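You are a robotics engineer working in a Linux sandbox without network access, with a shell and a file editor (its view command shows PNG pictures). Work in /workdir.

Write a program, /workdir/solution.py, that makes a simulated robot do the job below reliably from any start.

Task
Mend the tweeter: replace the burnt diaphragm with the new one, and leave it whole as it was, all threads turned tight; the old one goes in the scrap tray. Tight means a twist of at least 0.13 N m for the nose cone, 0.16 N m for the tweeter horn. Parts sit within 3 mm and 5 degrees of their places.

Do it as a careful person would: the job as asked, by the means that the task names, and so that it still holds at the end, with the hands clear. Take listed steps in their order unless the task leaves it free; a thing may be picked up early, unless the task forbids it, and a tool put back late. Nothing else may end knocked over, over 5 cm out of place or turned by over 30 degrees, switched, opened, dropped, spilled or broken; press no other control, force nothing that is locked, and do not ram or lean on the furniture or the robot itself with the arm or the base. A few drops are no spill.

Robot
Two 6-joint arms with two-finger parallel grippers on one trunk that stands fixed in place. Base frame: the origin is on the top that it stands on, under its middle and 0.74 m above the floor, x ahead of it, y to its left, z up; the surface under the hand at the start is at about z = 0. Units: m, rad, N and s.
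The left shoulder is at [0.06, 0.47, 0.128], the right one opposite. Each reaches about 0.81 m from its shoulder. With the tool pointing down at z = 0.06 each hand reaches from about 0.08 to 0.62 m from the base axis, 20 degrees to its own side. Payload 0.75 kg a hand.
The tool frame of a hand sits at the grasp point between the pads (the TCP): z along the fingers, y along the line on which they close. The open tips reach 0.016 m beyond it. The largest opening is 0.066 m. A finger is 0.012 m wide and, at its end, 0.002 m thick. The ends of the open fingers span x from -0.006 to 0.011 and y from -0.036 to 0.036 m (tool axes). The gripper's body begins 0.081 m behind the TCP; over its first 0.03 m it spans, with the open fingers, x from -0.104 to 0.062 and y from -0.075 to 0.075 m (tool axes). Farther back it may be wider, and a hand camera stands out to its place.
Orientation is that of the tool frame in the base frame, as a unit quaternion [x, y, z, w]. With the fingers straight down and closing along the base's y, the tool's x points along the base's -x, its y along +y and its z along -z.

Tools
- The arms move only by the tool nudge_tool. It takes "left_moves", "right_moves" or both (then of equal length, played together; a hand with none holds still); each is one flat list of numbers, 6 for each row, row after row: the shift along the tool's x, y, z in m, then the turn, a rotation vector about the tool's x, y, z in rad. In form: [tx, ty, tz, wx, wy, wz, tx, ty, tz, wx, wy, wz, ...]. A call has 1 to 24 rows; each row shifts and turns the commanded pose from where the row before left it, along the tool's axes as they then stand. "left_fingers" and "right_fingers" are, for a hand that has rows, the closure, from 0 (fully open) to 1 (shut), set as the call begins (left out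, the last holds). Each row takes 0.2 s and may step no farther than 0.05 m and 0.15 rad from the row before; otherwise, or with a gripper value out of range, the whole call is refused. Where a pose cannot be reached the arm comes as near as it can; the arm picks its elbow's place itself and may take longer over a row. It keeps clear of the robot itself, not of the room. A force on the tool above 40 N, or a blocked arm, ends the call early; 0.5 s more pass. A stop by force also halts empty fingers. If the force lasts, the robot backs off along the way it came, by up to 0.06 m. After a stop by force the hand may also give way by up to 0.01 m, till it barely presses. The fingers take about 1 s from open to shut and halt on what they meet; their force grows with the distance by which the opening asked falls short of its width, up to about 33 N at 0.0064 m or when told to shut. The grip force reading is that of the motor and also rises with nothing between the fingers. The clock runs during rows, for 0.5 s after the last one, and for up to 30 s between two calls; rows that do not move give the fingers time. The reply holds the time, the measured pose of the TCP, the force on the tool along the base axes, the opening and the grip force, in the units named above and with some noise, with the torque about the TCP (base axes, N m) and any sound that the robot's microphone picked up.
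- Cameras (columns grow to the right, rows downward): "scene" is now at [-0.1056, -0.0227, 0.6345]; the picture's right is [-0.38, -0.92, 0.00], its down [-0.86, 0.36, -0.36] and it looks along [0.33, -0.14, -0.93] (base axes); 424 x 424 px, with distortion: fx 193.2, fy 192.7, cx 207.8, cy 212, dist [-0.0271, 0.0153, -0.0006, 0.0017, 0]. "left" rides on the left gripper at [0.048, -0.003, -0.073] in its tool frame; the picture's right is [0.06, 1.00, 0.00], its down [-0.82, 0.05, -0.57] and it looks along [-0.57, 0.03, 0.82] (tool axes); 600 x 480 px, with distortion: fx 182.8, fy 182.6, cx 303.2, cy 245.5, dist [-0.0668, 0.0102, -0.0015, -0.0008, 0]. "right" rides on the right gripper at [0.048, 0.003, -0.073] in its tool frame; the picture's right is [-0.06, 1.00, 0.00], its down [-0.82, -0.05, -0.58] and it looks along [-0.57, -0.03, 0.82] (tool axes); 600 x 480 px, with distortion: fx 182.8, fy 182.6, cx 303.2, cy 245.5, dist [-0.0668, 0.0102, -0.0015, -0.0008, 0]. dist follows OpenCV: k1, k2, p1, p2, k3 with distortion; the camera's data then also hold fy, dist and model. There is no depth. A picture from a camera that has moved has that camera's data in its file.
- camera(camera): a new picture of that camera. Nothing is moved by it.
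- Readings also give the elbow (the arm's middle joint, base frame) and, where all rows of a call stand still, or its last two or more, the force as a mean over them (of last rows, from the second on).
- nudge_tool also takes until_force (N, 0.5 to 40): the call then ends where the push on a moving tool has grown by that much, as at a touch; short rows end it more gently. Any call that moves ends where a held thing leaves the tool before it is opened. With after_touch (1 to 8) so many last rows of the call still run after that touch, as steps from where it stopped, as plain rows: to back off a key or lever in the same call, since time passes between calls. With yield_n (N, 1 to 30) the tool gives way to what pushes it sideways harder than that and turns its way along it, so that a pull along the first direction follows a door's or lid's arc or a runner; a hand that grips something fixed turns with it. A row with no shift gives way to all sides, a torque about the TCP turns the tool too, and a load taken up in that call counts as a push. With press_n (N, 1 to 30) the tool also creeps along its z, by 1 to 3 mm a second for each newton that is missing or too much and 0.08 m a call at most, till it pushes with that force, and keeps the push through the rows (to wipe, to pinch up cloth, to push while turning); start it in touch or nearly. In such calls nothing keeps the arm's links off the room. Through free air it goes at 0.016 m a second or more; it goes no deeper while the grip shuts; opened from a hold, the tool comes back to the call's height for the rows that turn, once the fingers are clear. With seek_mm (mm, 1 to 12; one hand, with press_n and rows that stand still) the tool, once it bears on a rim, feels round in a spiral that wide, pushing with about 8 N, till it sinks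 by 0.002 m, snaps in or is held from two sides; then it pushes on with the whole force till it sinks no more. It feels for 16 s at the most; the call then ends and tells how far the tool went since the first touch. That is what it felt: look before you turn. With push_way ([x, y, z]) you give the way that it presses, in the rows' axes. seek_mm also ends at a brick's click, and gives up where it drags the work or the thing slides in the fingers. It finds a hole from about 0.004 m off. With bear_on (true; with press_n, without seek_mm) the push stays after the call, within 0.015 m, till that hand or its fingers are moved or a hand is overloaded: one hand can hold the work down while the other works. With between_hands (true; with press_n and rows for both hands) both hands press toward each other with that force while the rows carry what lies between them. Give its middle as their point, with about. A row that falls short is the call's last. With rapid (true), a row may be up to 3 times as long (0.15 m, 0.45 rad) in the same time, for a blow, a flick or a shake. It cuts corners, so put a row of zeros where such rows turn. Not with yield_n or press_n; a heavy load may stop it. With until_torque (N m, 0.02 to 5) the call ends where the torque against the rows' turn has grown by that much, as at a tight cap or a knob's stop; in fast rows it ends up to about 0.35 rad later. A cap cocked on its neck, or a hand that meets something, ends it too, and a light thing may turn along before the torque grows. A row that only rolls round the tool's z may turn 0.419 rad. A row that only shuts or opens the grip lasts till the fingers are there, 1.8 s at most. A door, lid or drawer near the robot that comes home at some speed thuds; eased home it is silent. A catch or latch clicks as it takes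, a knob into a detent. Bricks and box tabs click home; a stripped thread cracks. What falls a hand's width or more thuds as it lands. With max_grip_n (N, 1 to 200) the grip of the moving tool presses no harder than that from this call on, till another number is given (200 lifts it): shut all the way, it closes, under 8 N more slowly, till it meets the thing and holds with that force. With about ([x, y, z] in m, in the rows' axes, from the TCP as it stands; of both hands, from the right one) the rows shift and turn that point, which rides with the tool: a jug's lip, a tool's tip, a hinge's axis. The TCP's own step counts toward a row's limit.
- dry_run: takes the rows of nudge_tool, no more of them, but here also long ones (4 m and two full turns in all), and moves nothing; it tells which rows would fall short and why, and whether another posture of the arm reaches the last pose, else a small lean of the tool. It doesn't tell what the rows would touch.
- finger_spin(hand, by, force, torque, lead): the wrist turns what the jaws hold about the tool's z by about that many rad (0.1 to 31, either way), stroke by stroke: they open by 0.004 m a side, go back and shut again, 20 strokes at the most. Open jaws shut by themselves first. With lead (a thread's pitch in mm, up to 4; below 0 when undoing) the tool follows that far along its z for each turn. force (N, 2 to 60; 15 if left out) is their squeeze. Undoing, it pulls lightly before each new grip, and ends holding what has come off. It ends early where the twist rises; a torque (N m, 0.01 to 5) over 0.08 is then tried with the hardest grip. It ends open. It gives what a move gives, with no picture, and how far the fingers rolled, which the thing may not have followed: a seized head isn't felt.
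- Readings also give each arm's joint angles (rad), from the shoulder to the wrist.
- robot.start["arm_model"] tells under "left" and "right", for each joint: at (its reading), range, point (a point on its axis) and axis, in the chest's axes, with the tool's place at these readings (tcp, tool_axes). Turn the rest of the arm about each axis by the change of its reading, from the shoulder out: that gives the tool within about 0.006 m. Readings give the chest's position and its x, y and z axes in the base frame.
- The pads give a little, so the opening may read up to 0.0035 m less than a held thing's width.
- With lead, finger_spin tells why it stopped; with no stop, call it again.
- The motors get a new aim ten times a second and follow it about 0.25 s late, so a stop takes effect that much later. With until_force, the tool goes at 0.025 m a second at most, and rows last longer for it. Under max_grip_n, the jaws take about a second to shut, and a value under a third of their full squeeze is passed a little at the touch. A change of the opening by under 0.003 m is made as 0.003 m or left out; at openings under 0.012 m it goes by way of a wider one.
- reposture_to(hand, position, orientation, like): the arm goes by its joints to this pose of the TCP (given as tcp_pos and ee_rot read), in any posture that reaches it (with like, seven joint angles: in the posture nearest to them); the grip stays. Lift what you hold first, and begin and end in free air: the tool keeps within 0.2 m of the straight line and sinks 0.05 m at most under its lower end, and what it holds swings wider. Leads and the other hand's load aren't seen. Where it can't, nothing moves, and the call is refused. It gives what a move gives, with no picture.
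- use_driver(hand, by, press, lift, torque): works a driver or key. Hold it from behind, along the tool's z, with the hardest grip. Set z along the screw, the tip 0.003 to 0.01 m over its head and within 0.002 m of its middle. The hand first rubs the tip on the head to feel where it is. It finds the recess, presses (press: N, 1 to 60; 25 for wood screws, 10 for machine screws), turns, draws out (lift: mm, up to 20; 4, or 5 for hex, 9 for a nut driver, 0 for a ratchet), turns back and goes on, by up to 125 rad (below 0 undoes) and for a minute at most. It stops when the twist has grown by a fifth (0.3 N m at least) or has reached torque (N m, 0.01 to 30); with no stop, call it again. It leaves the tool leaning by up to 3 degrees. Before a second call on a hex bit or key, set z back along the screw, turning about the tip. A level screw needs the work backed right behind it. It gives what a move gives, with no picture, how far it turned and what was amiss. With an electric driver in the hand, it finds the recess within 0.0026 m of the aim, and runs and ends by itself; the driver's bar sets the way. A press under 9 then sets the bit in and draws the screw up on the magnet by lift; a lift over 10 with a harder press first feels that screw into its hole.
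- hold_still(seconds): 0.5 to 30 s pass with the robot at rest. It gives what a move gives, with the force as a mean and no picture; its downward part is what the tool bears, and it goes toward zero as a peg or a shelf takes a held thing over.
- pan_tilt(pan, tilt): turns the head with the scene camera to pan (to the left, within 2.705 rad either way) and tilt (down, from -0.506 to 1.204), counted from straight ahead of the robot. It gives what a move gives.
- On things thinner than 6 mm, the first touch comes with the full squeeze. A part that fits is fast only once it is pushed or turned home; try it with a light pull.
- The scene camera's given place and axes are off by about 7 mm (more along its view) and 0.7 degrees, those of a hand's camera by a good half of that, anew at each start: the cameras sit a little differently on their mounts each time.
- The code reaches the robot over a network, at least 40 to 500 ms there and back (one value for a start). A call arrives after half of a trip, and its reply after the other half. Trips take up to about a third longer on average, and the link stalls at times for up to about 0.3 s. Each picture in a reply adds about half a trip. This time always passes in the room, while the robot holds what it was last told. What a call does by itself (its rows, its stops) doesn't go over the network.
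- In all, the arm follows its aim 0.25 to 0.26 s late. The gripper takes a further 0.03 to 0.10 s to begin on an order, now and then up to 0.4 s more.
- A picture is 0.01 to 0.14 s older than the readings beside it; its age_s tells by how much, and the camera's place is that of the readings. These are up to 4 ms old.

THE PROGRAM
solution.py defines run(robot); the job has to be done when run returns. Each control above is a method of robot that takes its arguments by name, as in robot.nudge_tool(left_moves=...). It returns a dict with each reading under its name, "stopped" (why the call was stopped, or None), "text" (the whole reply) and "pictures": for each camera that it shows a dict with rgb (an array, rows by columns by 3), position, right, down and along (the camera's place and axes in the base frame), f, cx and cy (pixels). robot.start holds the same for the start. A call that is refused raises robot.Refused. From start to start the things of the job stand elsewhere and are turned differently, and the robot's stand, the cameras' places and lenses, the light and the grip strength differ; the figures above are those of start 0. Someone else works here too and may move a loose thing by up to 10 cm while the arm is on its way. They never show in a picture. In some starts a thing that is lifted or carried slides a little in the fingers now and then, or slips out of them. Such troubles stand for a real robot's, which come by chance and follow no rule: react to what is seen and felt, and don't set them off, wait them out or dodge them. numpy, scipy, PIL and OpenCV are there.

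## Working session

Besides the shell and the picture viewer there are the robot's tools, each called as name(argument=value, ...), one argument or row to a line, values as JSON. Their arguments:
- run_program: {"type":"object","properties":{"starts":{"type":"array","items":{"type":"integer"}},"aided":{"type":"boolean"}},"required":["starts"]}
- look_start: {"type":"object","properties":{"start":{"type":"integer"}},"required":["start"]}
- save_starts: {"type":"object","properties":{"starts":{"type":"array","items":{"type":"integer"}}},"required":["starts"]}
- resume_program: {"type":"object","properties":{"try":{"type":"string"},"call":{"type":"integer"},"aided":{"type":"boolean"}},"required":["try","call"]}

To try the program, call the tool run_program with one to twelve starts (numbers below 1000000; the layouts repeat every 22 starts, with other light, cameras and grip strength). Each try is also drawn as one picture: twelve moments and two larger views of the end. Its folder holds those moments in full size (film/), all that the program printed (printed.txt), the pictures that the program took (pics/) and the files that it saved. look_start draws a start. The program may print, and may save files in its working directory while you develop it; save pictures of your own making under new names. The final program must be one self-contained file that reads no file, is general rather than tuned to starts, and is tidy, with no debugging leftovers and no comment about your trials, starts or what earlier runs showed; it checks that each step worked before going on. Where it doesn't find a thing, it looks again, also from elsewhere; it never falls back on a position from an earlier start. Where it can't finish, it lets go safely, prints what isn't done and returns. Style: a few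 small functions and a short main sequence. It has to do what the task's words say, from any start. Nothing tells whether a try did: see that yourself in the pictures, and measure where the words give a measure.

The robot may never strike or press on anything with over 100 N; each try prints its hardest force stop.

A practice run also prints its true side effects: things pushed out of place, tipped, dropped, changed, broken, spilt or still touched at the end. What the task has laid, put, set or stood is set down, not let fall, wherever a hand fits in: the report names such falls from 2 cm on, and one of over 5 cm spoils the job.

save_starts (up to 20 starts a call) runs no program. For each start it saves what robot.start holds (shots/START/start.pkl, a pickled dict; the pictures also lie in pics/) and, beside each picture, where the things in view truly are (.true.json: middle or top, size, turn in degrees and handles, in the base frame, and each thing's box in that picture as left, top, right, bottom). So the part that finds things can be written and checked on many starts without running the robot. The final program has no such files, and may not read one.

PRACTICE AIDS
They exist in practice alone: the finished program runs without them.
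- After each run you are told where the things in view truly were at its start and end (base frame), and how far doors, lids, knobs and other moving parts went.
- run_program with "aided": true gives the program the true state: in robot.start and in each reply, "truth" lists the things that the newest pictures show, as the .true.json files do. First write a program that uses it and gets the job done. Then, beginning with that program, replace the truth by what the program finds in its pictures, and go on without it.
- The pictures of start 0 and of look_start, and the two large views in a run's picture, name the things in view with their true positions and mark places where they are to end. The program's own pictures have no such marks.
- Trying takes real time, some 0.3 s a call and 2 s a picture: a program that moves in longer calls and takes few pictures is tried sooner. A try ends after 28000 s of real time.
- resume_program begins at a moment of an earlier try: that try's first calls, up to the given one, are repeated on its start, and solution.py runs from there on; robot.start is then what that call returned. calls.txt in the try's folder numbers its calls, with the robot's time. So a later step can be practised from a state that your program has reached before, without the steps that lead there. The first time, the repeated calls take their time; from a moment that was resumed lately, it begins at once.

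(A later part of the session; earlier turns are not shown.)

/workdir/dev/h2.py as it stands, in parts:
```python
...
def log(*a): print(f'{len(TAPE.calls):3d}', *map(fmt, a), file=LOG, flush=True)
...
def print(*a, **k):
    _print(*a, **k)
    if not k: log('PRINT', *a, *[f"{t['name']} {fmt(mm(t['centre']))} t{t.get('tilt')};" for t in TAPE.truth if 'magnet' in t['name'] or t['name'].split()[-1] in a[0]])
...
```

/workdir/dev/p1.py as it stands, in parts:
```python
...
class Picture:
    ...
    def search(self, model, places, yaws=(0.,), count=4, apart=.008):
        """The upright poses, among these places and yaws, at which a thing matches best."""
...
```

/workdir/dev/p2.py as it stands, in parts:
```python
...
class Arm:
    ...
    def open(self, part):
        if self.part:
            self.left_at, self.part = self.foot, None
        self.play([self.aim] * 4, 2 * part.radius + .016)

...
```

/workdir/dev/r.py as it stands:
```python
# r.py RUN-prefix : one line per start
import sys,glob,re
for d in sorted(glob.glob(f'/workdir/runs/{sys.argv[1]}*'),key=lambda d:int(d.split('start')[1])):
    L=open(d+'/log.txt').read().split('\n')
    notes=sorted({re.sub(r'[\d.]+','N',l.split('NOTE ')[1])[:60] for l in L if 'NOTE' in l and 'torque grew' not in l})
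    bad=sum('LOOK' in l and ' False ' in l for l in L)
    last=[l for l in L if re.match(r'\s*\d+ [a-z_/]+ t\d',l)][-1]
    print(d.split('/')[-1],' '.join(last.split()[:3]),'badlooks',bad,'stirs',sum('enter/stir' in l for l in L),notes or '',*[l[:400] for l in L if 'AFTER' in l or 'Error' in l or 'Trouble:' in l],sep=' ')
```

run_program(
  starts=[10,32,114,115,116,117,118,119,120,121,126,130],
  aided=true,
)

```text
start 10: the program ran to its end; ended at 736 s after 355 calls; force stops 0; side effects: none; picture: runs/023_start10/film.png
truly, at the start (base frame, m): tweeter magnet middle [0.16, 0.009, 0.037], turned -116.0 degrees; new diaphragm middle [0.172, 0.23, 0.016], turned 23.0 degrees; nose cone middle [0.16, 0.009, 0.082], turned -116.0 degrees; tweeter horn middle [0.16, 0.009, 0.067], turned -116.0 degrees; scrap top [0.175, -0.236, 0.004], turned -62.0 degrees; tweeter leaflet middle [0.404, -0.069, 0.133], turned -91.0 degrees; peg board middle [0.16, 0.269, 0.008], turned -120.0 degrees; scrap tray middle [0.175, -0.236, 0.014], turned -62.0 degrees; blue t-shirt middle [0.367, 0.528, 0.044], its own corners (two of the hem, then the upper outer ends) [[0.359, 0.622, 0.003], [0.386, 0.518, 0.002], [0.239, 0.609, 0.012], [0.427, 0.597, 0.001]], the middle of its top edge [0.336, 0.418, 0.005], 12% lying open
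truly, at the end (base frame, m): tweeter magnet middle [0.155, 0.001, 0.037], turned -113.0 degrees; new diaphragm middle [0.172, 0.23, 0.016], turned 23.0 degrees; brass bush middle [0.471, -0.465, 0.006], turned -110.0 degrees; nose cone middle [0.392, -0.454, 0.016], turned -162.0 degrees; tweeter horn middle [0.311, -0.442, 0.027], turned -131.0 degrees; burnt diaphragm middle [0.175, -0.238, 0.012], turned -40.0 degrees; scrap top [0.175, -0.235, 0.004], turned -62.0 degrees; blue t-shirt middle [0.367, 0.528, 0.044], its own corners (two of the hem, then the upper outer ends) [[0.359, 0.622, 0.003], [0.386, 0.518, 0.002], [0.239, 0.609, 0.012], [0.427, 0.597, 0.001]], the middle of its top edge [0.336, 0.418, 0.005], 12% lying open; peg board middle [0.16, 0.269, 0.008], turned -120.0 degrees; scrap tray middle [0.175, -0.235, 0.014], turned -62.0 degrees; tweeter leaflet middle [0.404, -0.069, 0.133], turned -91.0 degrees
Not done: fit the new diaphragm, fit the bush, fit the nose cone, fit the horn.

start 32: the program ran to its end; ended at 791 s after 348 calls; force stops 0; side effects: none; picture: runs/023_start32/film.png
truly, at the start (base frame, m): tweeter magnet middle [0.16, 0.009, 0.037], turned -116.0 degrees; new diaphragm middle [0.172, 0.23, 0.016], turned 23.0 degrees; nose cone middle [0.16, 0.009, 0.082], turned -116.0 degrees; tweeter horn middle [0.16, 0.009, 0.067], turned -116.0 degrees; scrap top [0.175, -0.236, 0.004], turned -62.0 degrees; tweeter leaflet middle [0.404, -0.069, 0.133], turned -91.0 degrees; peg board middle [0.16, 0.269, 0.008], turned -120.0 degrees; scrap tray middle [0.175, -0.236, 0.014], turned -62.0 degrees; blue t-shirt middle [0.367, 0.528, 0.044], its own corners (two of the hem, then the upper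 outer ends) [[0.359, 0.622, 0.003], [0.386, 0.518, 0.002], [0.239, 0.609, 0.012], [0.427, 0.597, 0.001]], the middle of its top edge [0.336, 0.418, 0.005], 12% lying open
truly, at the end (base frame, m): tweeter magnet middle [0.158, 0.002, 0.037], turned -111.0 degrees; new diaphragm middle [0.172, 0.23, 0.016], turned 23.0 degrees; brass bush middle [0.471, -0.459, 0.006], turned -108.0 degrees; nose cone middle [0.386, -0.45, 0.016], turned -163.0 degrees; tweeter horn middle [0.306, -0.429, 0.027], turned -132.0 degrees; burnt diaphragm middle [0.173, -0.237, 0.012], turned -46.0 degrees; scrap top [0.175, -0.235, 0.004], turned -62.0 degrees; blue t-shirt middle [0.367, 0.528, 0.044], its own corners (two of the hem, then the upper outer ends) [[0.359, 0.622, 0.003], [0.386, 0.518, 0.002], [0.239, 0.609, 0.012], [0.427, 0.597, 0.001]], the middle of its top edge [0.336, 0.418, 0.005], 12% lying open; peg board middle [0.16, 0.269, 0.008], turned -120.0 degrees; scrap tray middle [0.175, -0.235, 0.014], turned -62.0 degrees; tweeter leaflet middle [0.404, -0.069, 0.133], turned -91.0 degrees
Not done: fit the new diaphragm, fit the bush, fit the nose cone, fit the horn.

start 114: the program ran to its end; ended at 735 s after 365 calls; force stops 0; side effects: none; picture: runs/023_start114/film.png
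truly, at the start (base frame, m): tweeter magnet middle [0.15, -0.012, 0.037], turned -115.0 degrees; new diaphragm middle [0.177, 0.165, 0.016], turned 24.0 degrees; nose cone middle [0.15, -0.012, 0.082], turned -115.0 degrees; tweeter horn middle [0.15, -0.012, 0.067], turned -115.0 degrees; scrap top [0.16, -0.193, 0.004], turned -89.0 degrees; tweeter leaflet middle [0.391, -0.008, 0.133], turned -90.0 degrees; scrap tray middle [0.16, -0.193, 0.014], turned -89.0 degrees; peg board middle [0.102, 0.25, 0.008], turned -90.0 degrees
truly, at the end (base frame, m): tweeter magnet middle [0.143, -0.022, 0.037], turned -109.0 degrees; new diaphragm middle [0.177, 0.165, 0.016], turned 24.0 degrees; brass bush middle [0.468, -0.402, 0.006], turned -94.0 degrees; nose cone middle [0.386, -0.386, 0.016], turned -155.0 degrees; tweeter horn middle [0.304, -0.365, 0.027], turned -120.0 degrees; burnt diaphragm middle [0.161, -0.19, 0.012], turned -158.0 degrees; scrap top [0.16, -0.192, 0.004], turned -89.0 degrees; blue t-shirt middle [0.368, 0.528, 0.044], its own corners (two of the hem, then the upper outer ends) [[0.36, 0.622, 0.003], [0.386, 0.518, 0.002], [0.239, 0.609, 0.012], [0.427, 0.597, 0.001]], the middle of its top edge [0.336, 0.418, 0.005], 12% lying open; scrap tray middle [0.16, -0.192, 0.014], turned -89.0 degrees; peg board middle [0.102, 0.25, 0.008], turned -90.0 degrees
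Not done: fit the new diaphragm, fit the bush, fit the nose cone, fit the horn.

start 115: the program ran to its end; ended at 796 s after 364 calls; force stops 0; side effects: none; picture: runs/023_start115/film.png
truly, at the start (base frame, m): tweeter magnet middle [0.203, 0.024, 0.037], turned -83.0 degrees; new diaphragm middle [0.145, 0.167, 0.016], turned -131.0 degrees; brass bush middle [0.203, 0.024, 0.06], turned -83.0 degrees; nose cone middle [0.203, 0.024, 0.082], turned -83.0 degrees; tweeter horn middle [0.203, 0.024, 0.067], turned -83.0 degrees; burnt diaphragm middle [0.203, 0.024, 0.047], turned -83.0 degrees; scrap top [0.201, -0.264, 0.004], turned -74.0 degrees; tweeter leaflet middle [0.394, 0.043, 0.133], turned -89.0 degrees; scrap tray middle [0.201, -0.264, 0.014], turned -74.0 degrees; peg board middle [0.147, 0.253, 0.008], turned -74.0 degrees; blue t-shirt middle [0.367, 0.528, 0.044], its own corners (two of the hem, then the upper outer ends) [[0.359, 0.622, 0.003], [0.386, 0.518, 0.002], [0.239, 0.609, 0.012], [0.427, 0.597, 0.001]], the middle of its top edge [0.336, 0.418, 0.005], 12% lying open
truly, at the end (base frame, m): tweeter magnet middle [0.203, 0.023, 0.037], turned -84.0 degrees; new diaphragm middle [0.145, 0.167, 0.016], turned -131.0 degrees; brass bush middle [0.501, -0.359, 0.006], turned -74.0 degrees; nose cone middle [0.392, -0.423, 0.016], turned -142.0 degrees; tweeter horn middle [0.419, -0.347, 0.027], turned -81.0 degrees; burnt diaphragm middle [0.201, -0.263, 0.012], turned -40.0 degrees; scrap top [0.201, -0.263, 0.004], turned -74.0 degrees; blue t-shirt middle [0.367, 0.528, 0.044], its own corners (two of the hem, then the upper outer ends) [[0.359, 0.622, 0.003], [0.386, 0.518, 0.002],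 [0.239, 0.609, 0.012], [0.427, 0.597, 0.001]], the middle of its top edge [0.336, 0.418, 0.005], 12% lying open; scrap tray middle [0.201, -0.263, 0.014], turned -74.0 degrees; peg board middle [0.147, 0.253, 0.008], turned -74.0 degrees; tweeter leaflet middle [0.394, 0.043, 0.133], turned -89.0 degrees
Not done: fit the new diaphragm, fit the bush, fit the nose cone, fit the horn.

start 116: the program ran to its end; ended at 799 s after 356 calls; force stops 0; side effects: none; picture: runs/023_start116/film.png
truly, at the start (base frame, m): tweeter magnet middle [0.162, -0.026, 0.037], turned -60.0 degrees; new diaphragm middle [0.144, 0.213, 0.016], turned 18.0 degrees; nose cone middle [0.162, -0.026, 0.082], turned -60.0 degrees; tweeter horn middle [0.162, -0.026, 0.067], turned -60.0 degrees; scrap top [0.139, -0.251, 0.004], turned -79.0 degrees; tweeter leaflet middle [0.403, 0.022, 0.133], turned -93.0 degrees; scrap tray middle [0.139, -0.251, 0.014], turned -79.0 degrees; peg board middle [0.155, 0.259, 0.008], turned -110.0 degrees
truly, at the end (base frame, m): tweeter magnet middle [0.153, -0.034, 0.037], turned -54.0 degrees; new diaphragm middle [0.144, 0.213, 0.016], turned 18.0 degrees; brass bush middle [0.32, -0.43, 0.006], turned -33.0 degrees; nose cone middle [0.435, -0.375, 0.016], turned -96.0 degrees; tweeter horn middle [0.357, -0.357, 0.027], turned -58.0 degrees; burnt diaphragm middle [0.14, -0.25, 0.012], turned 22.0 degrees; scrap top [0.139, -0.25, 0.004], turned -79.0 degrees; blue t-shirt middle [0.367, 0.528, 0.044], its own corners (two of the hem, then the upper outer ends) [[0.359, 0.622, 0.003], [0.386, 0.518, 0.002], [0.239, 0.609, 0.012], [0.427, 0.597, 0.001]], the middle of its top edge [0.336, 0.418, 0.005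], 12% lying open; peg board middle [0.155, 0.259, 0.008], turned -110.0 degrees; scrap tray middle [0.139, -0.25, 0.014], turned -79.0 degrees
Not done: fit the new diaphragm, fit the bush, fit the nose cone, fit the horn.

start 117: the program ran to its end; ended at 797 s after 358 calls; force stops 0; side effects: none; picture: runs/023_start117/film.png
truly, at the start (base frame, m): tweeter magnet middle [0.152, -0.129, 0.037], turned -82.0 degrees; new diaphragm middle [0.104, 0.121, 0.016], turned -163.0 degrees; nose cone middle [0.152, -0.129, 0.082], turned -82.0 degrees; tweeter horn middle [0.152, -0.129, 0.067], turned -82.0 degrees; scrap top [0.115, -0.304, 0.004], turned -94.0 degrees; tweeter leaflet middle [0.392, -0.12, 0.133], turned -97.0 degrees; peg board middle [0.103, 0.167, 0.008], turned -89.0 degrees; scrap tray middle [0.115, -0.304, 0.014], turned -94.0 degrees
truly, at the end (base frame, m): tweeter magnet middle [0.151, -0.13, 0.037], turned -81.0 degrees; new diaphragm middle [0.104, 0.121, 0.016], turned -163.0 degrees; brass bush middle [0.296, -0.564, 0.006], turned -60.0 degrees; nose cone middle [0.403, -0.518, 0.016], turned -139.0 degrees; tweeter horn middle [0.328, -0.486, 0.027], turned -101.0 degrees; burnt diaphragm middle [0.115, -0.303, 0.012], turned 27.0 degrees; scrap top [0.115, -0.303, 0.004], turned -94.0 degrees; blue t-shirt middle [0.368, 0.428, 0.044], its own corners (two of the hem, then the upper outer ends) [[0.36, 0.522, 0.003], [0.386, 0.418, 0.002], [0.239, 0.509, 0.012], [0.427, 0.497, 0.001]], the middle of its top edge [0.336, 0.318, 0.005], 12% lying open; scrap tray middle [0.115, -0.303, 0.014], turned -94.0 degrees; peg board middle [0.103, 0.167, 0.008], turned -89.0 degrees
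Not done: fit the new diaphragm, fit the bush, fit the nose cone, fit the horn.

start 118: the program ran to its end; ended at 834 s after 357 calls; force stops 0; side effects: none; picture: runs/023_start118/film.png
truly, at the start (base frame, m): tweeter magnet middle [0.156, -0.004, 0.037], turned -54.0 degrees; new diaphragm middle [0.095, 0.162, 0.014], turned -38.0 degrees; nose cone middle [0.156, -0.004, 0.082], turned -54.0 degrees; tweeter horn middle [0.156, -0.004, 0.067], turned -54.0 degrees; scrap top [0.169, -0.228, 0.004], turned -110.0 degrees; tweeter leaflet middle [0.393, 0.045, 0.133], turned -91.0 degrees; scrap tray middle [0.169, -0.228, 0.014], turned -110.0 degrees; peg board middle [0.162, 0.252, 0.008], turned -104.0 degrees
truly, at the end (base frame, m): tweeter magnet middle [0.154, -0.007, 0.037], turned -53.0 degrees; new diaphragm middle [0.095, 0.162, 0.014], turned -38.0 degrees; brass bush middle [0.32, -0.394, 0.006], turned -32.0 degrees; nose cone middle [0.436, -0.333, 0.016], turned -90.0 degrees; tweeter horn middle [0.357, -0.321, 0.027], turned -44.0 degrees; burnt diaphragm middle [0.167, -0.227, 0.012], turned 15.0 degrees; scrap top [0.169, -0.228, 0.004], turned -110.0 degrees; blue t-shirt middle [0.367, 0.528, 0.044], its own corners (two of the hem, then the upper outer ends) [[0.359, 0.622, 0.003], [0.386, 0.518, 0.002], [0.239, 0.609, 0.012], [0.427, 0.597, 0.001]], the middle of its top edge [0.336, 0.418, 0.005], 12% lying open; peg board middle [0.162, 0.252, 0.008], turned -104.0 degrees; scrap tray middle [0.169, -0.228, 0.014], turned -110.0 degrees; tweeter leaflet middle [0.393, 0.045, 0.133], turned -91.0 degrees
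Not done: fit the new diaphragm, fit the bush, fit the nose cone, fit the horn.

start 119: the program ran to its end; ended at 706 s after 342 calls; force stops 0; side effects: none; picture: runs/023_start119/film.png
truly, at the start (base frame, m): tweeter magnet middle [0.157, -0.09, 0.037], turned -126.0 degrees; new diaphragm middle [0.102, 0.172, 0.016], turned -159.0 degrees; nose cone middle [0.157, -0.09, 0.082], turned -126.0 degrees; tweeter horn middle [0.157, -0.09, 0.067], turned -126.0 degrees; scrap top [0.123, -0.29, 0.004], turned -115.0 degrees; blue t-shirt middle [0.367, 0.428, 0.044], its own corners (two of the hem, then the upper outer ends) [[0.359, 0.522, 0.003], [0.386, 0.418, 0.002], [0.239, 0.509, 0.012], [0.427, 0.497, 0.001]], the middle of its top edge [0.336, 0.318, 0.005], 12% lying open; tweeter leaflet middle [0.403, -0.141, 0.133], turned -88.0 degrees; scrap tray middle [0.123, -0.29, 0.014], turned -115.0 degrees
truly, at the end (base frame, m): tweeter magnet middle [0.157, -0.094, 0.037], turned -127.0 degrees; new diaphragm middle [0.102, 0.172, 0.016], turned -159.0 degrees; brass bush middle [0.283, -0.592, 0.006], turned -121.0 degrees; nose cone middle [0.388, -0.528, 0.016], turned 172.0 degrees; tweeter horn middle [0.307, -0.508, 0.027], turned -150.0 degrees; burnt diaphragm middle [0.124, -0.29, 0.012], turned -28.0 degrees; scrap top [0.123, -0.29, 0.004], turned -115.0 degrees; blue t-shirt middle [0.367, 0.428, 0.044], its own corners (two of the hem, then the upper outer ends) [[0.359, 0.522, 0.003], [0.386, 0.418, 0.002], [0.239, 0.509, 0.012], [0.427, 0.497, 0.001]], the middle of its top edge [0.336, 0.318, 0.005], 12% lying open; scrap tray middle [0.123, -0.29, 0.014], turned -115.0 degrees; tweeter leaflet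 middle [0.403, -0.141, 0.133], turned -88.0 degrees; peg board middle [0.158, 0.199, 0.008], turned -57.0 degrees
Not done: fit the new diaphragm, fit the bush, fit the nose cone, fit the horn.

start 120: the program ran to its end; ended at 935 s after 385 calls; force stops 0; side effects: none; picture: runs/023_start120/film.png
truly, at the start (base frame, m): tweeter magnet middle [0.16, 0.009, 0.037], turned -116.0 degrees; new diaphragm middle [0.172, 0.23, 0.016], turned 23.0 degrees; brass bush middle [0.16, 0.009, 0.06], turned -116.0 degrees; nose cone middle [0.16, 0.009, 0.082], turned -116.0 degrees; tweeter horn middle [0.16, 0.009, 0.067], turned -116.0 degrees; burnt diaphragm middle [0.16, 0.009, 0.047], turned -116.0 degrees; scrap top [0.175, -0.236, 0.004], turned -62.0 degrees; tweeter leaflet middle [0.404, -0.069, 0.133], turned -91.0 degrees; peg board middle [0.16, 0.269, 0.008], turned -120.0 degrees; scrap tray middle [0.175, -0.236, 0.014], turned -62.0 degrees; blue t-shirt middle [0.367, 0.528, 0.044], its own corners (two of the hem, then the upper outer ends) [[0.359, 0.622, 0.003], [0.386, 0.518, 0.002], [0.239, 0.609, 0.012], [0.427, 0.597, 0.001]], the middle of its top edge [0.336, 0.418, 0.005], 12% lying open
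truly, at the end (base frame, m): tweeter magnet middle [0.16, 0.002, 0.037], turned -114.0 degrees; new diaphragm middle [0.172, 0.23, 0.016], turned 23.0 degrees; brass bush middle [0.472, -0.466, 0.006], turned -111.0 degrees; nose cone middle [0.392, -0.454, 0.016], turned -143.0 degrees; tweeter horn middle [0.308, -0.434, 0.027], turned 111.0 degrees; burnt diaphragm middle [0.173, -0.238, 0.012], turned -53.0 degrees; scrap top [0.175, -0.235, 0.004], turned -62.0 degrees; blue t-shirt middle [0.367, 0.528, 0.044], its own corners (two of the hem, then the upper outer ends) [[0.359, 0.622, 0.003], [0.386, 0.518, 0.002], [0.239, 0.609, 0.012], [0.427, 0.597, 0.001]], the middle of its top edge [0.336, 0.418, 0.005], 12% lying open; peg board middle [0.16, 0.269, 0.008], turned -120.0 degrees; scrap tray middle [0.175, -0.235, 0.014], turned -62.0 degrees; tweeter leaflet middle [0.404, -0.069, 0.133], turned -91.0 degrees
Trouble with the horn: it has slipped out of the fingers.
Not done: fit the new diaphragm, fit the bush, fit the nose cone, fit the horn.

start 121: the program ran to its end; ended at 725 s after 355 calls; force stops 0; side effects: none; picture: runs/023_start121/film.png
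truly, at the start (base frame, m): tweeter magnet middle [0.222, -0.039, 0.037], turned -91.0 degrees; new diaphragm middle [0.104, 0.151, 0.013], turned 0.0 degrees; nose cone middle [0.222, -0.039, 0.082], turned -91.0 degrees; tweeter horn middle [0.222, -0.039, 0.067], turned -91.0 degrees; burnt diaphragm middle [0.222, -0.039, 0.047], turned -91.0 degrees; scrap top [0.128, -0.205, 0.004], turned -94.0 degrees; tweeter leaflet middle [0.405, 0.062, 0.133], turned -90.0 degrees; peg board middle [0.189, 0.236, 0.008], turned -86.0 degrees; scrap tray middle [0.128, -0.205, 0.014], turned -94.0 degrees
truly, at the end (base frame, m): tweeter magnet middle [0.219, -0.044, 0.037], turned -90.0 degrees; new diaphragm middle [0.104, 0.151, 0.013], turned 0.0 degrees; brass bush middle [0.311, -0.369, 0.006], turned -56.0 degrees; nose cone middle [0.42, -0.307, 0.016], turned -112.0 degrees; tweeter horn middle [0.341, -0.295, 0.027], turned -70.0 degrees; burnt diaphragm middle [0.129, -0.205, 0.012], turned -133.0 degrees; scrap top [0.128, -0.205, 0.004], turned -94.0 degrees; blue t-shirt middle [0.367, 0.528, 0.044], its own corners (two of the hem, then the upper outer ends) [[0.359, 0.622, 0.003], [0.386, 0.518, 0.002], [0.239, 0.609, 0.012], [0.427, 0.597, 0.001]], the middle of its top edge [0.336, 0.418, 0.005], 12% lying open; peg board middle [0.189, 0.236, 0.008], turned -86.0 degrees; scrap tray middle [0.128, -0.205, 0.014], turned -94.0 degrees; tweeter leaflet middle [0.405, 0.062, 0.133], turned -90.0 degrees
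Not done: fit the new diaphragm, fit the bush, fit the nose cone, fit the horn.

start 126: the program ran to its end; ended at 785 s after 363 calls; force stops 0; side effects: none; picture: runs/023_start126/film.png
truly, at the start (base frame, m): tweeter magnet middle [0.182, -0.057, 0.037], turned -83.0 degrees; new diaphragm middle [0.139, 0.149, 0.014], turned 85.0 degrees; nose cone middle [0.182, -0.057, 0.082], turned -83.0 degrees; tweeter horn middle [0.182, -0.057, 0.067], turned -83.0 degrees; scrap top [0.14, -0.255, 0.004], turned -61.0 degrees; tweeter leaflet middle [0.393, -0.021, 0.133], turned -86.0 degrees; peg board middle [0.139, 0.257, 0.008], turned -82.0 degrees; scrap tray middle [0.14, -0.255, 0.014], turned -61.0 degrees
truly, at the end (base frame, m): tweeter magnet middle [0.18, -0.062, 0.037], turned -82.0 degrees; new diaphragm middle [0.139, 0.149, 0.014], turned 85.0 degrees; brass bush middle [0.505, -0.458, 0.006], turned -62.0 degrees; nose cone middle [0.423, -0.437, 0.016], turned -126.0 degrees; tweeter horn middle [0.343, -0.416, 0.027], turned -86.0 degrees; burnt diaphragm middle [0.141, -0.258, 0.012], turned -2.0 degrees; scrap top [0.14, -0.255, 0.004], turned -61.0 degrees; blue t-shirt middle [0.367, 0.528, 0.044], its own corners (two of the hem, then the upper outer ends) [[0.359, 0.622, 0.003], [0.386, 0.518, 0.002], [0.239, 0.609, 0.012], [0.427, 0.597, 0.001]], the middle of its top edge [0.336, 0.418, 0.005], 12% lying open; scrap tray middle [0.14, -0.255, 0.014], turned -61.0 degrees; peg board middle [0.139, 0.257, 0.008], turned -82.0 degrees; tweeter leaflet middle [0.393, -0.021, 0.133], turned -86.0 degrees
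Not done: fit the new diaphragm, fit the bush, fit the nose cone, fit the horn.

start 130: the program ran to its end; ended at 745 s after 345 calls; force stops 0; side effects: none; picture: runs/023_start130/film.png
truly, at the start (base frame, m): tweeter magnet middle [0.164, -0.015, 0.037], turned -37.0 degrees; new diaphragm middle [0.091, 0.226, 0.016], turned 38.0 degrees; nose cone middle [0.164, -0.015, 0.082], turned -37.0 degrees; tweeter horn middle [0.164, -0.015, 0.067], turned -37.0 degrees; scrap top [0.114, -0.241, 0.004], turned -108.0 degrees; tweeter leaflet middle [0.403, 0.026, 0.133], turned -93.0 degrees; scrap tray middle [0.114, -0.241, 0.014], turned -108.0 degrees; peg board middle [0.159, 0.246, 0.008], turned -64.0 degrees
truly, at the end (base frame, m): tweeter magnet middle [0.16, -0.018, 0.037], turned -35.0 degrees; new diaphragm middle [0.091, 0.226, 0.016], turned 38.0 degrees; brass bush middle [0.322, -0.399, 0.006], turned -4.0 degrees; nose cone middle [0.401, -0.337, 0.016], turned -65.0 degrees; tweeter horn middle [0.322, -0.319, 0.027], turned -22.0 degrees; burnt diaphragm middle [0.111, -0.239, 0.012], turned 48.0 degrees; scrap top [0.115, -0.241, 0.004], turned -108.0 degrees; blue t-shirt middle [0.367, 0.528, 0.044], its own corners (two of the hem, then the upper outer ends) [[0.359, 0.622, 0.003], [0.386, 0.518, 0.002], [0.239, 0.609, 0.012], [0.427, 0.597, 0.001]], the middle of its top edge [0.336, 0.418, 0.005], 12% lying open; peg board middle [0.159, 0.246, 0.008], turned -64.0 degrees; scrap tray middle [0.115, -0.241, 0.014], turned -108.0 degrees; tweeter leaflet middle [0.403, 0.026, 0.133], turned -93.0 degrees
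Not done: fit the new diaphragm, fit the bush, fit the nose cone, fit the horn.
```

```bash
cd /workdir
python3 - <<'E'
import glob,re,collections
R=collections.defaultdict(list)
for d in sorted(glob.glob('/workdir/runs/023*')):
    row=[]
    for l in open(d+'/log.txt'):
        m=re.search(r'TRIAL (\S+) TRUE burn \[\S+ \S+ (\S+)\] y\d+ t(\d+).* TRUE burn \[\S+ \S+ (\S+)\] y\d+ t(\d+)',l)
        if m: R[m[1]].append((float(m[2]),float(m[4]))); row.append(f'{m[1][1]}{float(m[2])-40:.0f}/{float(m[4])-40:.0f}' if float(m[2])>42.6 else '.')
    print(d[-8:],*row)
for k,v in R.items(): print(k,len(v),'stuck held',sum(a>43 for a,b in v),'stuck released',sum(b>42 for a,b in v))
E
python3 dev/r.py 023 | sed -E 's/ [0-9]+ AFTER.*//' | cut -c1-200
```

```text
_start10 . . . . . . . . . . . . . . . .
start114 o6/0 . . . . . . . . . . . . . . .
start115 . . . . o6/0 . . . . . . . o4/4 t4/4 p6/4 .
start116 . . . . . . . . . . . . . . . .
start117 . . . . . . . . . . . . . . . .
start118 o6/0 . . . . . . . . . . . . . . .
start119 o4/4 . . . . . . . . . . . . . . .
start120 o4/4 t4/4 p4/4 o4/4 o4/4 t4/4 p4/4 o4/0 . . . . . . . .
start121 . . . . . . . . . . . . . . . .
start126 . . . . . . . . . . . . . . . .
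start130 . . . . . . . . . . . . o4/4 . . .
_start32 . . . . . . . . . . . . . . p6/0 .
_old 48 stuck held 8 stuck released 5
_two 48 stuck held 3 stuck released 3
_plain 48 stuck held 4 stuck released 3
_one 48 stuck held 2 stuck released 1
023_start10 353 rest/travel/settle t734 badlooks 0 stirs 0 
023_start32 346 rest/travel/settle t789 badlooks 0 stirs 0 
023_start114 363 rest/travel/settle t734 badlooks 0 stirs 0 
023_start115 362 rest/travel/settle t795 badlooks 0 stirs 0 
023_start116 354 rest/travel/settle t797 badlooks 0 stirs 0 
023_start117 356 rest/travel/settle t795 badlooks 0 stirs 0 
023_start118 355 rest/travel/settle t832 badlooks 0 stirs 0 
023_start119 340 rest/travel/settle t704 badlooks 0 stirs 0 
023_start120 383 rest/travel/settle t933 badlooks 0 stirs 0 ['stopped in row N (right hand): the held thing left the tool;']
023_start121 353 rest/travel/settle t723 badlooks 0 stirs 0 
023_start126 361 rest/travel/settle t783 badlooks 0 stirs 0 
023_start130 343 rest/travel/settle t743 badlooks 0 stirs 0 
```

```bash
cd /workdir && n=$(grep -n "PRINT Trouble" runs/023_start120/log.txt | head -1 | cut -d: -f1); sed -n "$((n-8)),$((n+52))p" runs/023_start120/log.txt | grep -v -E "FIT tweeter|LOOK" | sed -E 's/tilt \[[^]]*\]//; s/lag \[[^]]*\]//' | cut -c1-175
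```

```text
 48 move/take_off/glide t120 r foot [-0.2 -0.2 64.4]   q6 -2.847 F [-0.3 1.3 -5.6] Tz -0.02 w 55.4 32.8 TRUE horn [0 0 64] y222 t1 my-117  
 49 move/take_off/glide t122 r foot [0.3 -0.1 78.3]   q6 -2.847 F [1 1.2 -5] Tz -0.07 w 55.4 33.4 TRUE horn [0 0 78] y222 t1 my-117  
 50 move/take_off/glide t124 r foot [-0.7 0.1 92.4]   q6 -2.847 F [0 3 -5] Tz -0.08 w 55.4 32.7 TRUE horn [-1 0 92] y222 t1 my-117  
 51 move/take_off/glide t126 r foot [-0.6 -1.3 106]   q6 -2.847 F [0.6 2 -4] Tz 0 w 55.4 33 TRUE horn [-1 -1 106] y222 t1 my-117  
 53 move/take_off/roll t130 r foot [0.9 0.5 110.4]   q6 -0.586 F [-1 -1 -0.9] Tz -0.02 w 0 25.6 TRUE horn [0 0 45] y136 t0 my-117 STOP stopped in row 7 (right hand): the held 
 53 PRINT Trouble with the horn: it has slipped out of the fingers. tweeter magnet [160 8 37] t0; tweeter horn [160 8 72] t0;
 54 move/let_go/open t132 r tcp [0.5 -0.1 152.3]   q6 -0.59 F [-0.6 -1 -0.5] Tz 0.01 w 66 0 TRUE horn [0 0 45] y136 t0 my-117  
 55 move/let_go/travel t136 r tcp [-1 0.2 152.5]   q6 1.328 F [1.1 5.3 2.3] Tz 0.06 w 66 0.1 TRUE horn [0 0 45] y136 t0 my-117  
 56 let_go/travel/settle t140 r tcp [-0.6 -0.2 150.4]   q6 1.318 F [1.1 4.4 0.2] Tz 0.04 w 66 0.1 TRUE horn [0 0 45] y136 t0 my-117  
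 57 take_again/approach/travel t142 r tcp [-0.2 0.8 136.5]   q6 1.339 F [0.8 6.4 1.1] Tz 0.09 w 66 0.1 TRUE horn [0 0 45] y136 t0 my-117  
 58 approach/travel/settle t146 r tcp [1.3 0 133.7]   q6 1.34 F [0.4 1.6 -0.8] Tz -0.01 w 66 0.1 TRUE horn [0 0 45] y136 t0 my-117  
 59   FIT horn 0.8 moved [0.7 -0.6 -1.6]  at [165.4 2 44.4]
 59   RISE horn 4.4 TRUE horn [0 0 45] y136 t0 my-117
 60 take_off/approach/travel t148 r tcp [1.2 -2.5 141.5]   q6 1.34 F [0.2 -3.3 -2.7] Tz -0.05 w 66 0 TRUE horn [0 0 45] y136 t0 my-117  
 61 approach/travel/settle t152 r tcp [0.8 0 143.4]   q6 1.344 F [0.7 4.2 0.7] Tz -0.03 w 66 0.1 TRUE horn [0 0 45] y136 t0 my-117  
 62 take_off/approach/roll t153 r tcp [1.2 -0.2 143.5]   q6 2.84 F [1.6 4.7 -0.3] Tz 0.03 w 66 0.1 TRUE horn [0 0 45] y136 t0 my-117  
 64 take_again/take_off/settle t158 r tcp [-1.8 0.8 123.7]   q6 2.843 F [0.8 2.4 -0.2] Tz 0.01 w 66 0.1 TRUE horn [0 0 45] y136 t0 my-117  
 65 take_again/take_off/settle t162 r tcp [1.3 -1.7 121]   q6 2.838 F [-0.2 -2.2 -2.5] Tz 0.03 w 66 0.2 TRUE horn [0 0 45] y136 t0 my-117  
 66 take_again/take_off/settle t165 r tcp [-0.1 1.7 122.1]   q6 2.841 F [1.5 2.4 -1.2] Tz -0.02 w 66 0.1 TRUE horn [0 0 45] y136 t0 my-117  
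 68 take_again/take_off/glide t169 r tcp [-0.3 2.4 87]   q6 2.841 F [-0.3 -0.3 1.5] Tz 0 w 66 0.1 TRUE horn [0 0 45] y136 t0 my-117  
 70 take_off/grip_on_tweeter/settle t173 r tcp [-0.9 0.7 86.8]   q6 2.845 F [-0.2 -1.5 -0.5] Tz -0.06 w 66 0 TRUE horn [0 0 45] y136 t0 my-117  
 71 take_off/grip_on_tweeter/settle t177 r tcp [-0.1 -0.1 86.5]   q6 2.838 F [0.4 -0.8 -1.7] Tz 0 w 66 0 TRUE horn [0 0 45] y136 t0 my-117  
 72 take_off/grip_on_tweeter/grip t179 r tcp [0.2 0.6 86.6]   q6 2.838 F [-0.5 0 -0.2] Tz -0.02 w 54.8 32.8 TRUE horn [0 0 45] y136 t0 my-117  
 74 unscrew/comes_up/glide t182 r foot [0.9 -2.3 48.4]   q6 2.84 F [0.9 1.4 -5.4] Tz 0.06 w 54.8 33.2 TRUE horn [1 -2 49] y136 t1 my-117  
 76 take_again/take_off/glide t184 r foot [0.2 0.1 61.7]   q6 2.84 F [-0.2 0.3 -4.9] Tz -0.03 w 54.8 32.8 TRUE horn [1 1 62] y136 t0 my-117  
 77 take_again/take_off/glide t186 r foot [-0.9 0 73.4]   q6 2.84 F [0 0.5 -4.2] Tz -0.01 w 54.8 32.7 TRUE horn [-1 0 73] y136 t0 my-117  
 78 take_again/take_off/glide t188 r foot [-0.7 -0.1 85]   q6 2.838 F [-0.5 1.3 -4.3] Tz -0.04 w 54.8 32.8 TRUE horn [0 1 85] y136 t0 my-117  
 79 take_again/take_off/glide t190 r foot [-0.1 0.3 97.9]   q6 2.838 F [0.3 1.3 -5.9] Tz -0.06 w 54.8 32.5 TRUE horn [0 1 98] y136 t0 my-117  
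 80 take_again/take_off/glide t192 r foot [2.3 0.5 110.5]   q6 2.838 F [0 1.6 -4.8] Tz 0.02 w 54.8 33.1 TRUE horn [2 1 110] y136 t1 my-117  
 82 take_again/take_off/roll t194 r foot [2.8 2.4 113.2]   q6 1.361 F [1.3 6.6 -2.2] Tz -0.05 w 54.8 33.1 TRUE horn [2 2 113] y221 t1 my-117  
 83 move/park/travel t200 r foot [155.4 -411 126.3]   q6 -0.031 F [5.1 0.8 -1.2] Tz -0.02 w 54.8 32.6 TRUE horn [160 -416 127] y234 t2 my-117  
 84 move/park/travel t202 r foot [146.6 -434.7 41]   q6 -0.04 F [0.1 0.8 0.9] Tz -0.02 w 54.8 32.9 TRUE horn [150 -441 40] y228 t3 my-117  
 85 park/travel/settle t206 r foot [144.7 -433.9 35.8]   q6 -0.038 F [-1.1 -0.4 -1.6] Tz 0.01 w 54.8 32.6 TRUE horn [149 -440 35] y228 t3 my-117  
 86 park/set_down/settle t210 r foot [146.4 -434.5 15.4]   q6 -0.005 F [-0.2 -0.2 -2.1] Tz 0.04 w 54.8 32.8 TRUE horn [150 -440 15] y228 t3 my-117  
 87 park/set_down/settle t214 r foot [148.5 -436.3 13.3]   q6 -0.014 F [3.9 -0.2 -1.8] Tz 0.01 w 54.8 32.7 TRUE horn [152 -442 13] y229 t3 my-117  
 88 park/set_down/glide t215 r foot [143 -437.3 8.2]   q6 -0.012 F [1.4 -0.2 0.1] Tz 0.03 w 54.8 33.1 TRUE horn [147 -443 8] y228 t3 my-117  
 89 park/set_down/glide t216 r foot [145.3 -437 3.1]   q6 -0.012 F [-3.3 -1.6 -1.1] Tz 0.07 w 54.8 32.6 TRUE horn [149 -442 3] y228 t3 my-117  
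 90 park/set_down/glide t218 r foot [144.1 -437.3 0.6]   q6 -0.005 F [-2.7 -2.4 9.6] Tz 0.03 w 54.8 33 TRUE horn [148 -442 1] y228 t1 my-117  
 91 park/set_down/glide t219 r foot [144.2 -437 0]   q6 -0.003 F [-11.6 -4.2 19.3] Tz 0.03 w 54.8 32.4 TRUE horn [148 -442 0] y228 t0 my-117  
 92 park/set_down/open t222 r tcp [144 -436.2 42.2]   q6 -0.007 F [-0.8 1.7 0.9] Tz -0.05 w 65.7 0.1 TRUE horn [148 -442 0] y228 t0 my-117  
 93 park/set_down/glide t226 r tcp [142.8 -435.6 85.7]   q6 0.005 F [0.7 -0.9 -2.8] Tz 0.07 w 65.7 0.1 TRUE horn [148 -442 0] y228 t0 my-117  
 94 take_off/approach/travel t231 r tcp [37 -36 125.3]   q6 1.382 F [-2.1 -6.9 -0.7] Tz -0.08 w 35.6 0.1 TRUE horn [148 -442 0] y228 t0 my-117  
 95 take_off/approach/travel t233 r tcp [-0.7 -4 134.1]   q6 1.349 F [-1.3 -7.5 -2.1] Tz -0.06 w 35.6 0.1 TRUE horn [148 -442 0] y228 t0 my-117  
 96 approach/travel/settle t237 r tcp [0.8 -1 132.2]   q6 1.349 F [-0.2 0.5 -0.9] Tz -0.02 w 35.6 0 TRUE horn [148 -442 0] y228 t0 my-117  
```

```bash
cd /workdir && for s in 120 115 119 130; do echo $s; grep TRIAL runs/023_start$s/log.txt | sed -E 's/TRUE burn//g; s/ my[-0-9]+//g' | awk '{$1=$1};1' | head -16 | tr '\n' ';' | sed 's/TRIAL //g' | cut -c1-1000; echo; done; n=$(grep -n "TRIAL" runs/023_start120/log.txt | head -1 | cut -d: -f1);  sed -n "$((n-7)),$((n+26))p" runs/023_start120/log.txt | grep -v -E "FIT tweeter|LOOK" | cut -c1-185
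```

```text
120
195 _old [0 0 43.5] y1 t8 [0 0 43.5] y2 t8;207 _two [0 0 44.5] y2 t5 [0 0 43.5] y2 t8;217 _plain [0 0 44.5] y1 t6 [0 0 43.5] y1 t7;227 _one [0 0 44.5] y0 t6 [0 0 43.5] y1 t8;237 _old [0 0 43.5] y1 t8 [0 0 43.5] y1 t8;247 _two [0 0 43.5] y1 t7 [0 0 43.5] y2 t7;258 _plain [0 0 43.5] y1 t8 [0 -1 43.5] y1 t7;267 _one [0 -1 43.5] y0 t4 [0 0 40.5] y359 t0;276 _old [0 0 41.5] y359 t4 [0 -1 40.5] y358 t0;286 _two [0 -1 40.5] y356 t0 [0 -1 40.5] y356 t0;298 _plain [0 0 40.5] y356 t0 [0 0 40.5] y356 t0;308 _one [0 0 40.5] y357 t0 [0 0 40.5] y357 t0;317 _old [0 -1 40.5] y357 t0 [0 -1 40.5] y357 t0;327 _two [0 -1 40.5] y356 t0 [0 -1 40.5] y356 t0;337 _plain [0 -1 40.5] y356 t1 [0 -1 40.5] y356 t0;348 _one [0 -1 40.5] y353 t0 [0 -1 40.5] y353 t0;

115
164 _old [0 0 40.5] y0 t0 [0 0 40.5] y0 t0;174 _two [0 0 41.5] y359 t0 [0 0 40.5] y0 t0;186 _plain [0 0 40.5] y0 t0 [0 0 40.5] y0 t0;195 _one [-1 0 40.5] y359 t0 [0 0 40.5] y359 t0;204 _old [0 1 45.5] y358 t1 [-1 0 40.5] y357 t0;216 _two [0 0 40.5] y358 t0 [0 0 40.5] y358 t0;228 _plain [0 1 40.5] y359 t0 [0 1 40.5] y0 t0;239 _one [0 0 40.5] y359 t1 [0 0 40.5] y359 t0;249 _old [0 1 40.5] y0 t0 [0 1 40.5] y0 t0;260 _two [0 0 40.5] y0 t1 [0 0 40.5] y0 t0;272 _plain [0 0 40.5] y0 t0 [0 0 40.5] y0 t0;283 _one [0 1 40.5] y359 t1 [0 1 40.5] y359 t0;294 _old [0 0 44.5] y359 t8 [0 0 44.5] y359 t8;306 _two [0 0 43.5] y0 t8 [0 0 43.5] y0 t8;317 _plain [0 1 46.5] y359 t1 [0 0 43.5] y359 t7;328 _one [0 0 40.5] y356 t1 [0 0 40.5] y356 t0;

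119
157 _old [0 -1 43.5] y359 t9 [0 -1 43.5] y359 t8;168 _two [1 0 42.5] y359 t6 [1 0 40.5] y0 t0;179 _plain [0 -1 40.5] y0 t0 [0 -1 40.5] y0 t0;188 _one [1 0 40.5] y359 t0 [1 0 40.5] y359 t0;197 _old [1 -1 40.5] y359 t0 [1 -1 40.5] y359 t0;207 _two [0 0 40.5] y358 t0 [0 0 40.5] y358 t0;219 _plain [1 0 40.5] y358 t0 [1 0 40.5] y358 t0;229 _one [0 -1 40.5] y357 t0 [0 -1 40.5] y357 t0;238 _old [1 0 40.5] y358 t0 [1 0 40.5] y358 t0;248 _two [0 0 40.5] y357 t0 [0 0 40.5] y357 t0;258 _plain [0 0 40.5] y356 t0 [0 0 40.5] y356 t0;268 _one [0 0 40.5] y355 t1 [0 0 40.5] y355 t0;277 _old [0 -1 40.5] y355 t0 [0 -1 40.5] y355 t0;287 _two [0 0 40.5] y354 t0 [0 0 40.5] y354 t0;297 _plain [0 -1 40.5] y353 t0 [0 -1 40.5] y353 t0;306 _one [1 0 40.5] y354 t0 [1 0 40.5] y354 t0;

130
157 _old [0 0 40.5] y359 t0 [0 1 40.5] y359 t0;167 _two [0 0 40.5] y359 t1 [0 0 40.5] y359 t0;177 _plain [1 1 40.5] y358 t0 [1 1 40.5] y358 t0;186 _one [0 0 40.5] y357 t1 [1 0 40.5] y357 t0;195 _old [1 0 40.5] y356 t0 [1 0 40.5] y356 t0;205 _two [1 0 40.5] y356 t0 [1 0 40.5] y356 t0;215 _plain [1 0 40.5] y356 t0 [1 0 40.5] y356 t0;224 _one [0 1 40.5] y354 t1 [1 1 40.5] y354 t0;233 _old [0 1 40.5] y353 t1 [0 1 40.5] y353 t0;244 _two [-1 1 40.5] y353 t0 [-1 1 40.5] y353 t0;255 _plain [-1 0 40.5] y354 t0 [-1 0 40.5] y354 t0;265 _one [0 0 40.5] y354 t1 [0 0 40.5] y354 t0;275 _old [0 0 43.5] y356 t9 [0 0 43.5] y357 t8;286 _two [-1 -1 42.5] y357 t6 [-1 0 40.5] y357 t0;297 _plain [0 0 40.5] y358 t0 [0 0 40.5] y358 t0;307 _one [0 0 40.5] y359 t1 [0 0 40.5] y359 t0;

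189 mend/grip_on_tweeter/grip t474 r tcp [-0.6 0.7 62.8] lag [0.1 0 0.2] tilt [-0.2 0.1] q6 1.375 F [0.6 1.7 0.6] Tz -0.06 w 38.9 21.8 TRUE bush [312 -468 0.5] y3 t0 my-114  
190 mend/glide t476 r foot [0.3 1 51.1] lag [0.4 -1.7 -6.9] tilt [-0.1 0.2] q6 1.375 F [0.4 1.8 -3.3] Tz 0.01 w 38.9 22.1 TRUE burn [1 1 51.5] y0 t0 my-114  
191 mend/glide t478 r foot [1 0.1 63.8] lag [1.2 -2.3 -8.2] tilt [0.3 0.4] q6 1.379 F [0.1 1.1 -4.1] Tz 0.06 w 38.9 22 TRUE burn [1 0 64.5] y0 t1 my-114  
192 mend/glide t480 r foot [1 0.4 55.7] lag [-2.3 3.3 8.8] tilt [-0.1 0.1] q6 1.372 F [-1.2 -2.5 0.7] Tz -0.04 w 38.9 21.9 TRUE burn [1 0 55.5] y0 t0 my-114  
193 mend/glide t482 r foot [0.7 0.4 45.7] lag [-1.4 2.9 11.5] tilt [0.1 0.4] q6 1.372 F [-1.9 -4.4 4.9] Tz 0.03 w 38.6 22 TRUE burn [1 0 45.5] y0 t2 my-114  
194 mend/stir t487 r foot [-0.7 0.4 43.4] lag [-1.3 -0.2 6.4] tilt [0 0.5] q6 1.372 F [-1.3 -2.9 3.2] Tz 0.04 w 38.9 22.1 TRUE burn [0 0 43.5] y1 t8 my-114  
195 mend/open t490 r tcp [-1.3 0.2 66.2] lag [-1.2 -0.2 6.4] tilt [0 0.5] q6 1.372 F [-0.1 -0.2 0.7] Tz 0.04 w 55.8 0.1 TRUE burn [0 0 43.5] y2 t8 my-114  
195 TRIAL _old TRUE burn [0 0 43.5] y1 t8 my-114 TRUE burn [0 0 43.5] y2 t8 my-114
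196 mend/roll t491 r tcp [-1.3 0.6 66.1] lag [-1.2 0.2 6.3] tilt [0.1 0.6] q6 1.676 F [0.4 -4.4 1.3] Tz 0.04 w 55.8 0.1 TRUE burn [0 0 43.5] y2 t8 my-114  
198 mend/grip_on_tweeter/settle t495 r tcp [-0.2 1.3 64.4] lag [-0.2 1.3 2.4] tilt [0.3 0.3] q6 1.662 F [-0.1 0.9 -0.2] Tz 0.04 w 55.8 0.1 TRUE burn [0 0 43.5] y2 t8 my-114  
199 mend/grip_on_tweeter/settle t499 r tcp [-0.8 -0.6 60.4] lag [-0.8 -0.6 -1.6] tilt [-0.2 0.1] q6 1.663 F [-0.6 -2 -1.3] Tz 0.03 w 55.8 0 TRUE burn [0 0 43.5] y2 t8 my-114  
200 mend/grip_on_tweeter/grip t501 r tcp [-0.5 0.2 61.7] lag [0.3 0.8 1.3] tilt [-0.2 0.2] q6 1.663 F [-0.3 -0.5 0.7] Tz 0.03 w 39.3 23 TRUE burn [0 -1 44.5] y3 t5 my-114  
201 mend/glide t503 r foot [0.2 -0.2 50] lag [0.2 -2.8 -8] tilt [-0.1 -0.1] q6 1.663 F [0.8 1.8 -3.9] Tz 0.02 w 39.3 22.4 TRUE burn [0 -1 54.5] y3 t5 my-114  
202 mend/glide t504 r foot [0.4 -0.7 64.5] lag [0.7 -3.2 -7.8] tilt [-0.1 -0.1] q6 1.663 F [0.4 0.8 -4.3] Tz -0.04 w 39.3 22.9 TRUE burn [0 -1 68.5] y3 t5 my-114  
203 mend/glide t506 r foot [0.1 -0.4 57.3] lag [2.3 2.7 -0.5] tilt [0.1 0.5] q6 1.663 F [3.3 8.5 0.7] Tz 0.07 w 39.3 23 TRUE burn [0 -1 61.5] y3 t5 my-114  
204 mend/glide t508 r foot [0.6 -0.2 49.7] lag [2.8 3.2 11.1] tilt [0.3 0.4] q6 1.667 F [0.8 1.4 2.9] Tz 0.04 w 39.3 22.5 TRUE burn [0 -1 53.5] y3 t6 my-114  
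205 mend/stir t513 r foot [0.3 0.4 42.9] lag [-0.2 0.6 0.9] tilt [-0.2 0.1] q6 1.667 F [-0.2 -2.2 -0.3] Tz -0.08 w 39.3 22.7 TRUE burn [0 0 47.5] y2 t5 my-114  
206 mend/stir t519 r foot [0.5 1.1 40.4] lag [0.2 0.5 3.4] tilt [0.1 0.5] q6 1.676 F [0.2 3.7 0.9] Tz -0.09 w 39.3 22.2 TRUE burn [0 0 44.5] y2 t5 my-114  
207 mend/open t521 r tcp [-0.1 1.3 62] lag [0.2 0.7 3.3] tilt [0.1 0.5] q6 1.676 F [0.6 0.3 0.5] Tz 0.02 w 56.4 0.1 TRUE burn [0 0 43.5] y2 t8 my-114  
207 TRIAL _two TRUE burn [0 0 44.5] y2 t5 my-114 TRUE burn [0 0 43.5] y2 t8 my-114
208 mend/roll t522 r tcp [-0.4 0.4 62.9] lag [-0.1 -0.2 4.2] tilt [0.1 0.3] q6 1.574 F [-2.4 -7.6 0.1] Tz -0.06 w 56.4 0.1 TRUE burn [0 0 43.5] y2 t8 my-114  
210 mend/grip_on_tweeter/grip t525 r tcp [0.3 0.4 62.4] lag [0 -0.1 4.1] tilt [-0.4 0.3] q6 1.571 F [-1.5 -4.4 0] Tz -0.01 w 38.6 22.7 TRUE burn [0 0 43.5] y2 t8 my-114  
211 mend/glide t527 r foot [0.6 0 47.8] lag [1.4 -2.7 -10.2] tilt [-0.2 -0.1] q6 1.574 F [-0.8 1.3 -5] Tz 0.06 w 38.6 23.4 TRUE burn [0 0 51.5] y2 t8 my-114  
212 mend/glide t529 r foot [0.7 0 65.4] lag [2.1 -2.7 -8.8] tilt [0 0.1] q6 1.574 F [0.3 0.6 -3.7] Tz 0.03 w 38.6 22.8 TRUE burn [0 0 68.5] y1 t7 my-114  
213 mend/glide t530 r foot [0.4 -0.3 57.7] lag [4.4 2.8 6.6] tilt [0.5 0.4] q6 1.58 F [1.3 3.7 1.9] Tz -0.07 w 38.6 22.8 TRUE burn [0 -1 60.5] y1 t7 my-114  
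214 mend/glide t532 r foot [0.9 -0.3 47.9] lag [0.1 3.9 9.7] tilt [0 0.5] q6 1.58 F [0.6 3.3 2.9] Tz -0.09 w 38.6 22 TRUE burn [0 -1 51.5] y1 t7 my-114  
215 mend/stir t538 r foot [0.5 0.5 43.2] lag [-0.3 0.7 1.2] tilt [-0.2 0] q6 1.578 F [-0.6 -2.3 -0.2] Tz -0.02 w 38.6 22.2 TRUE burn [0 0 46.5] y1 t7 my-114  
216 mend/stir t543 r foot [0.3 0.7 40.8] lag [-0.1 0.2 3.8] tilt [-0.1 0.2] q6 1.576 F [-0.2 -0.4 3.6] Tz 0.04 w 38.6 21.4 TRUE burn [0 0 44.5] y1 t6 my-114  
217 mend/open t545 r tcp [0.7 1.7 63] lag [0.2 1.3 3.6] tilt [0 0.7] q6 1.576 F [0.5 0.8 1.8] Tz -0.02 w 55.4 0.1 TRUE burn [0 0 43.5] y1 t7 my-114  
217 TRIAL _plain TRUE burn [0 0 44.5] y1 t6 my-114 TRUE burn [0 0 43.5] y1 t7 my-114
```

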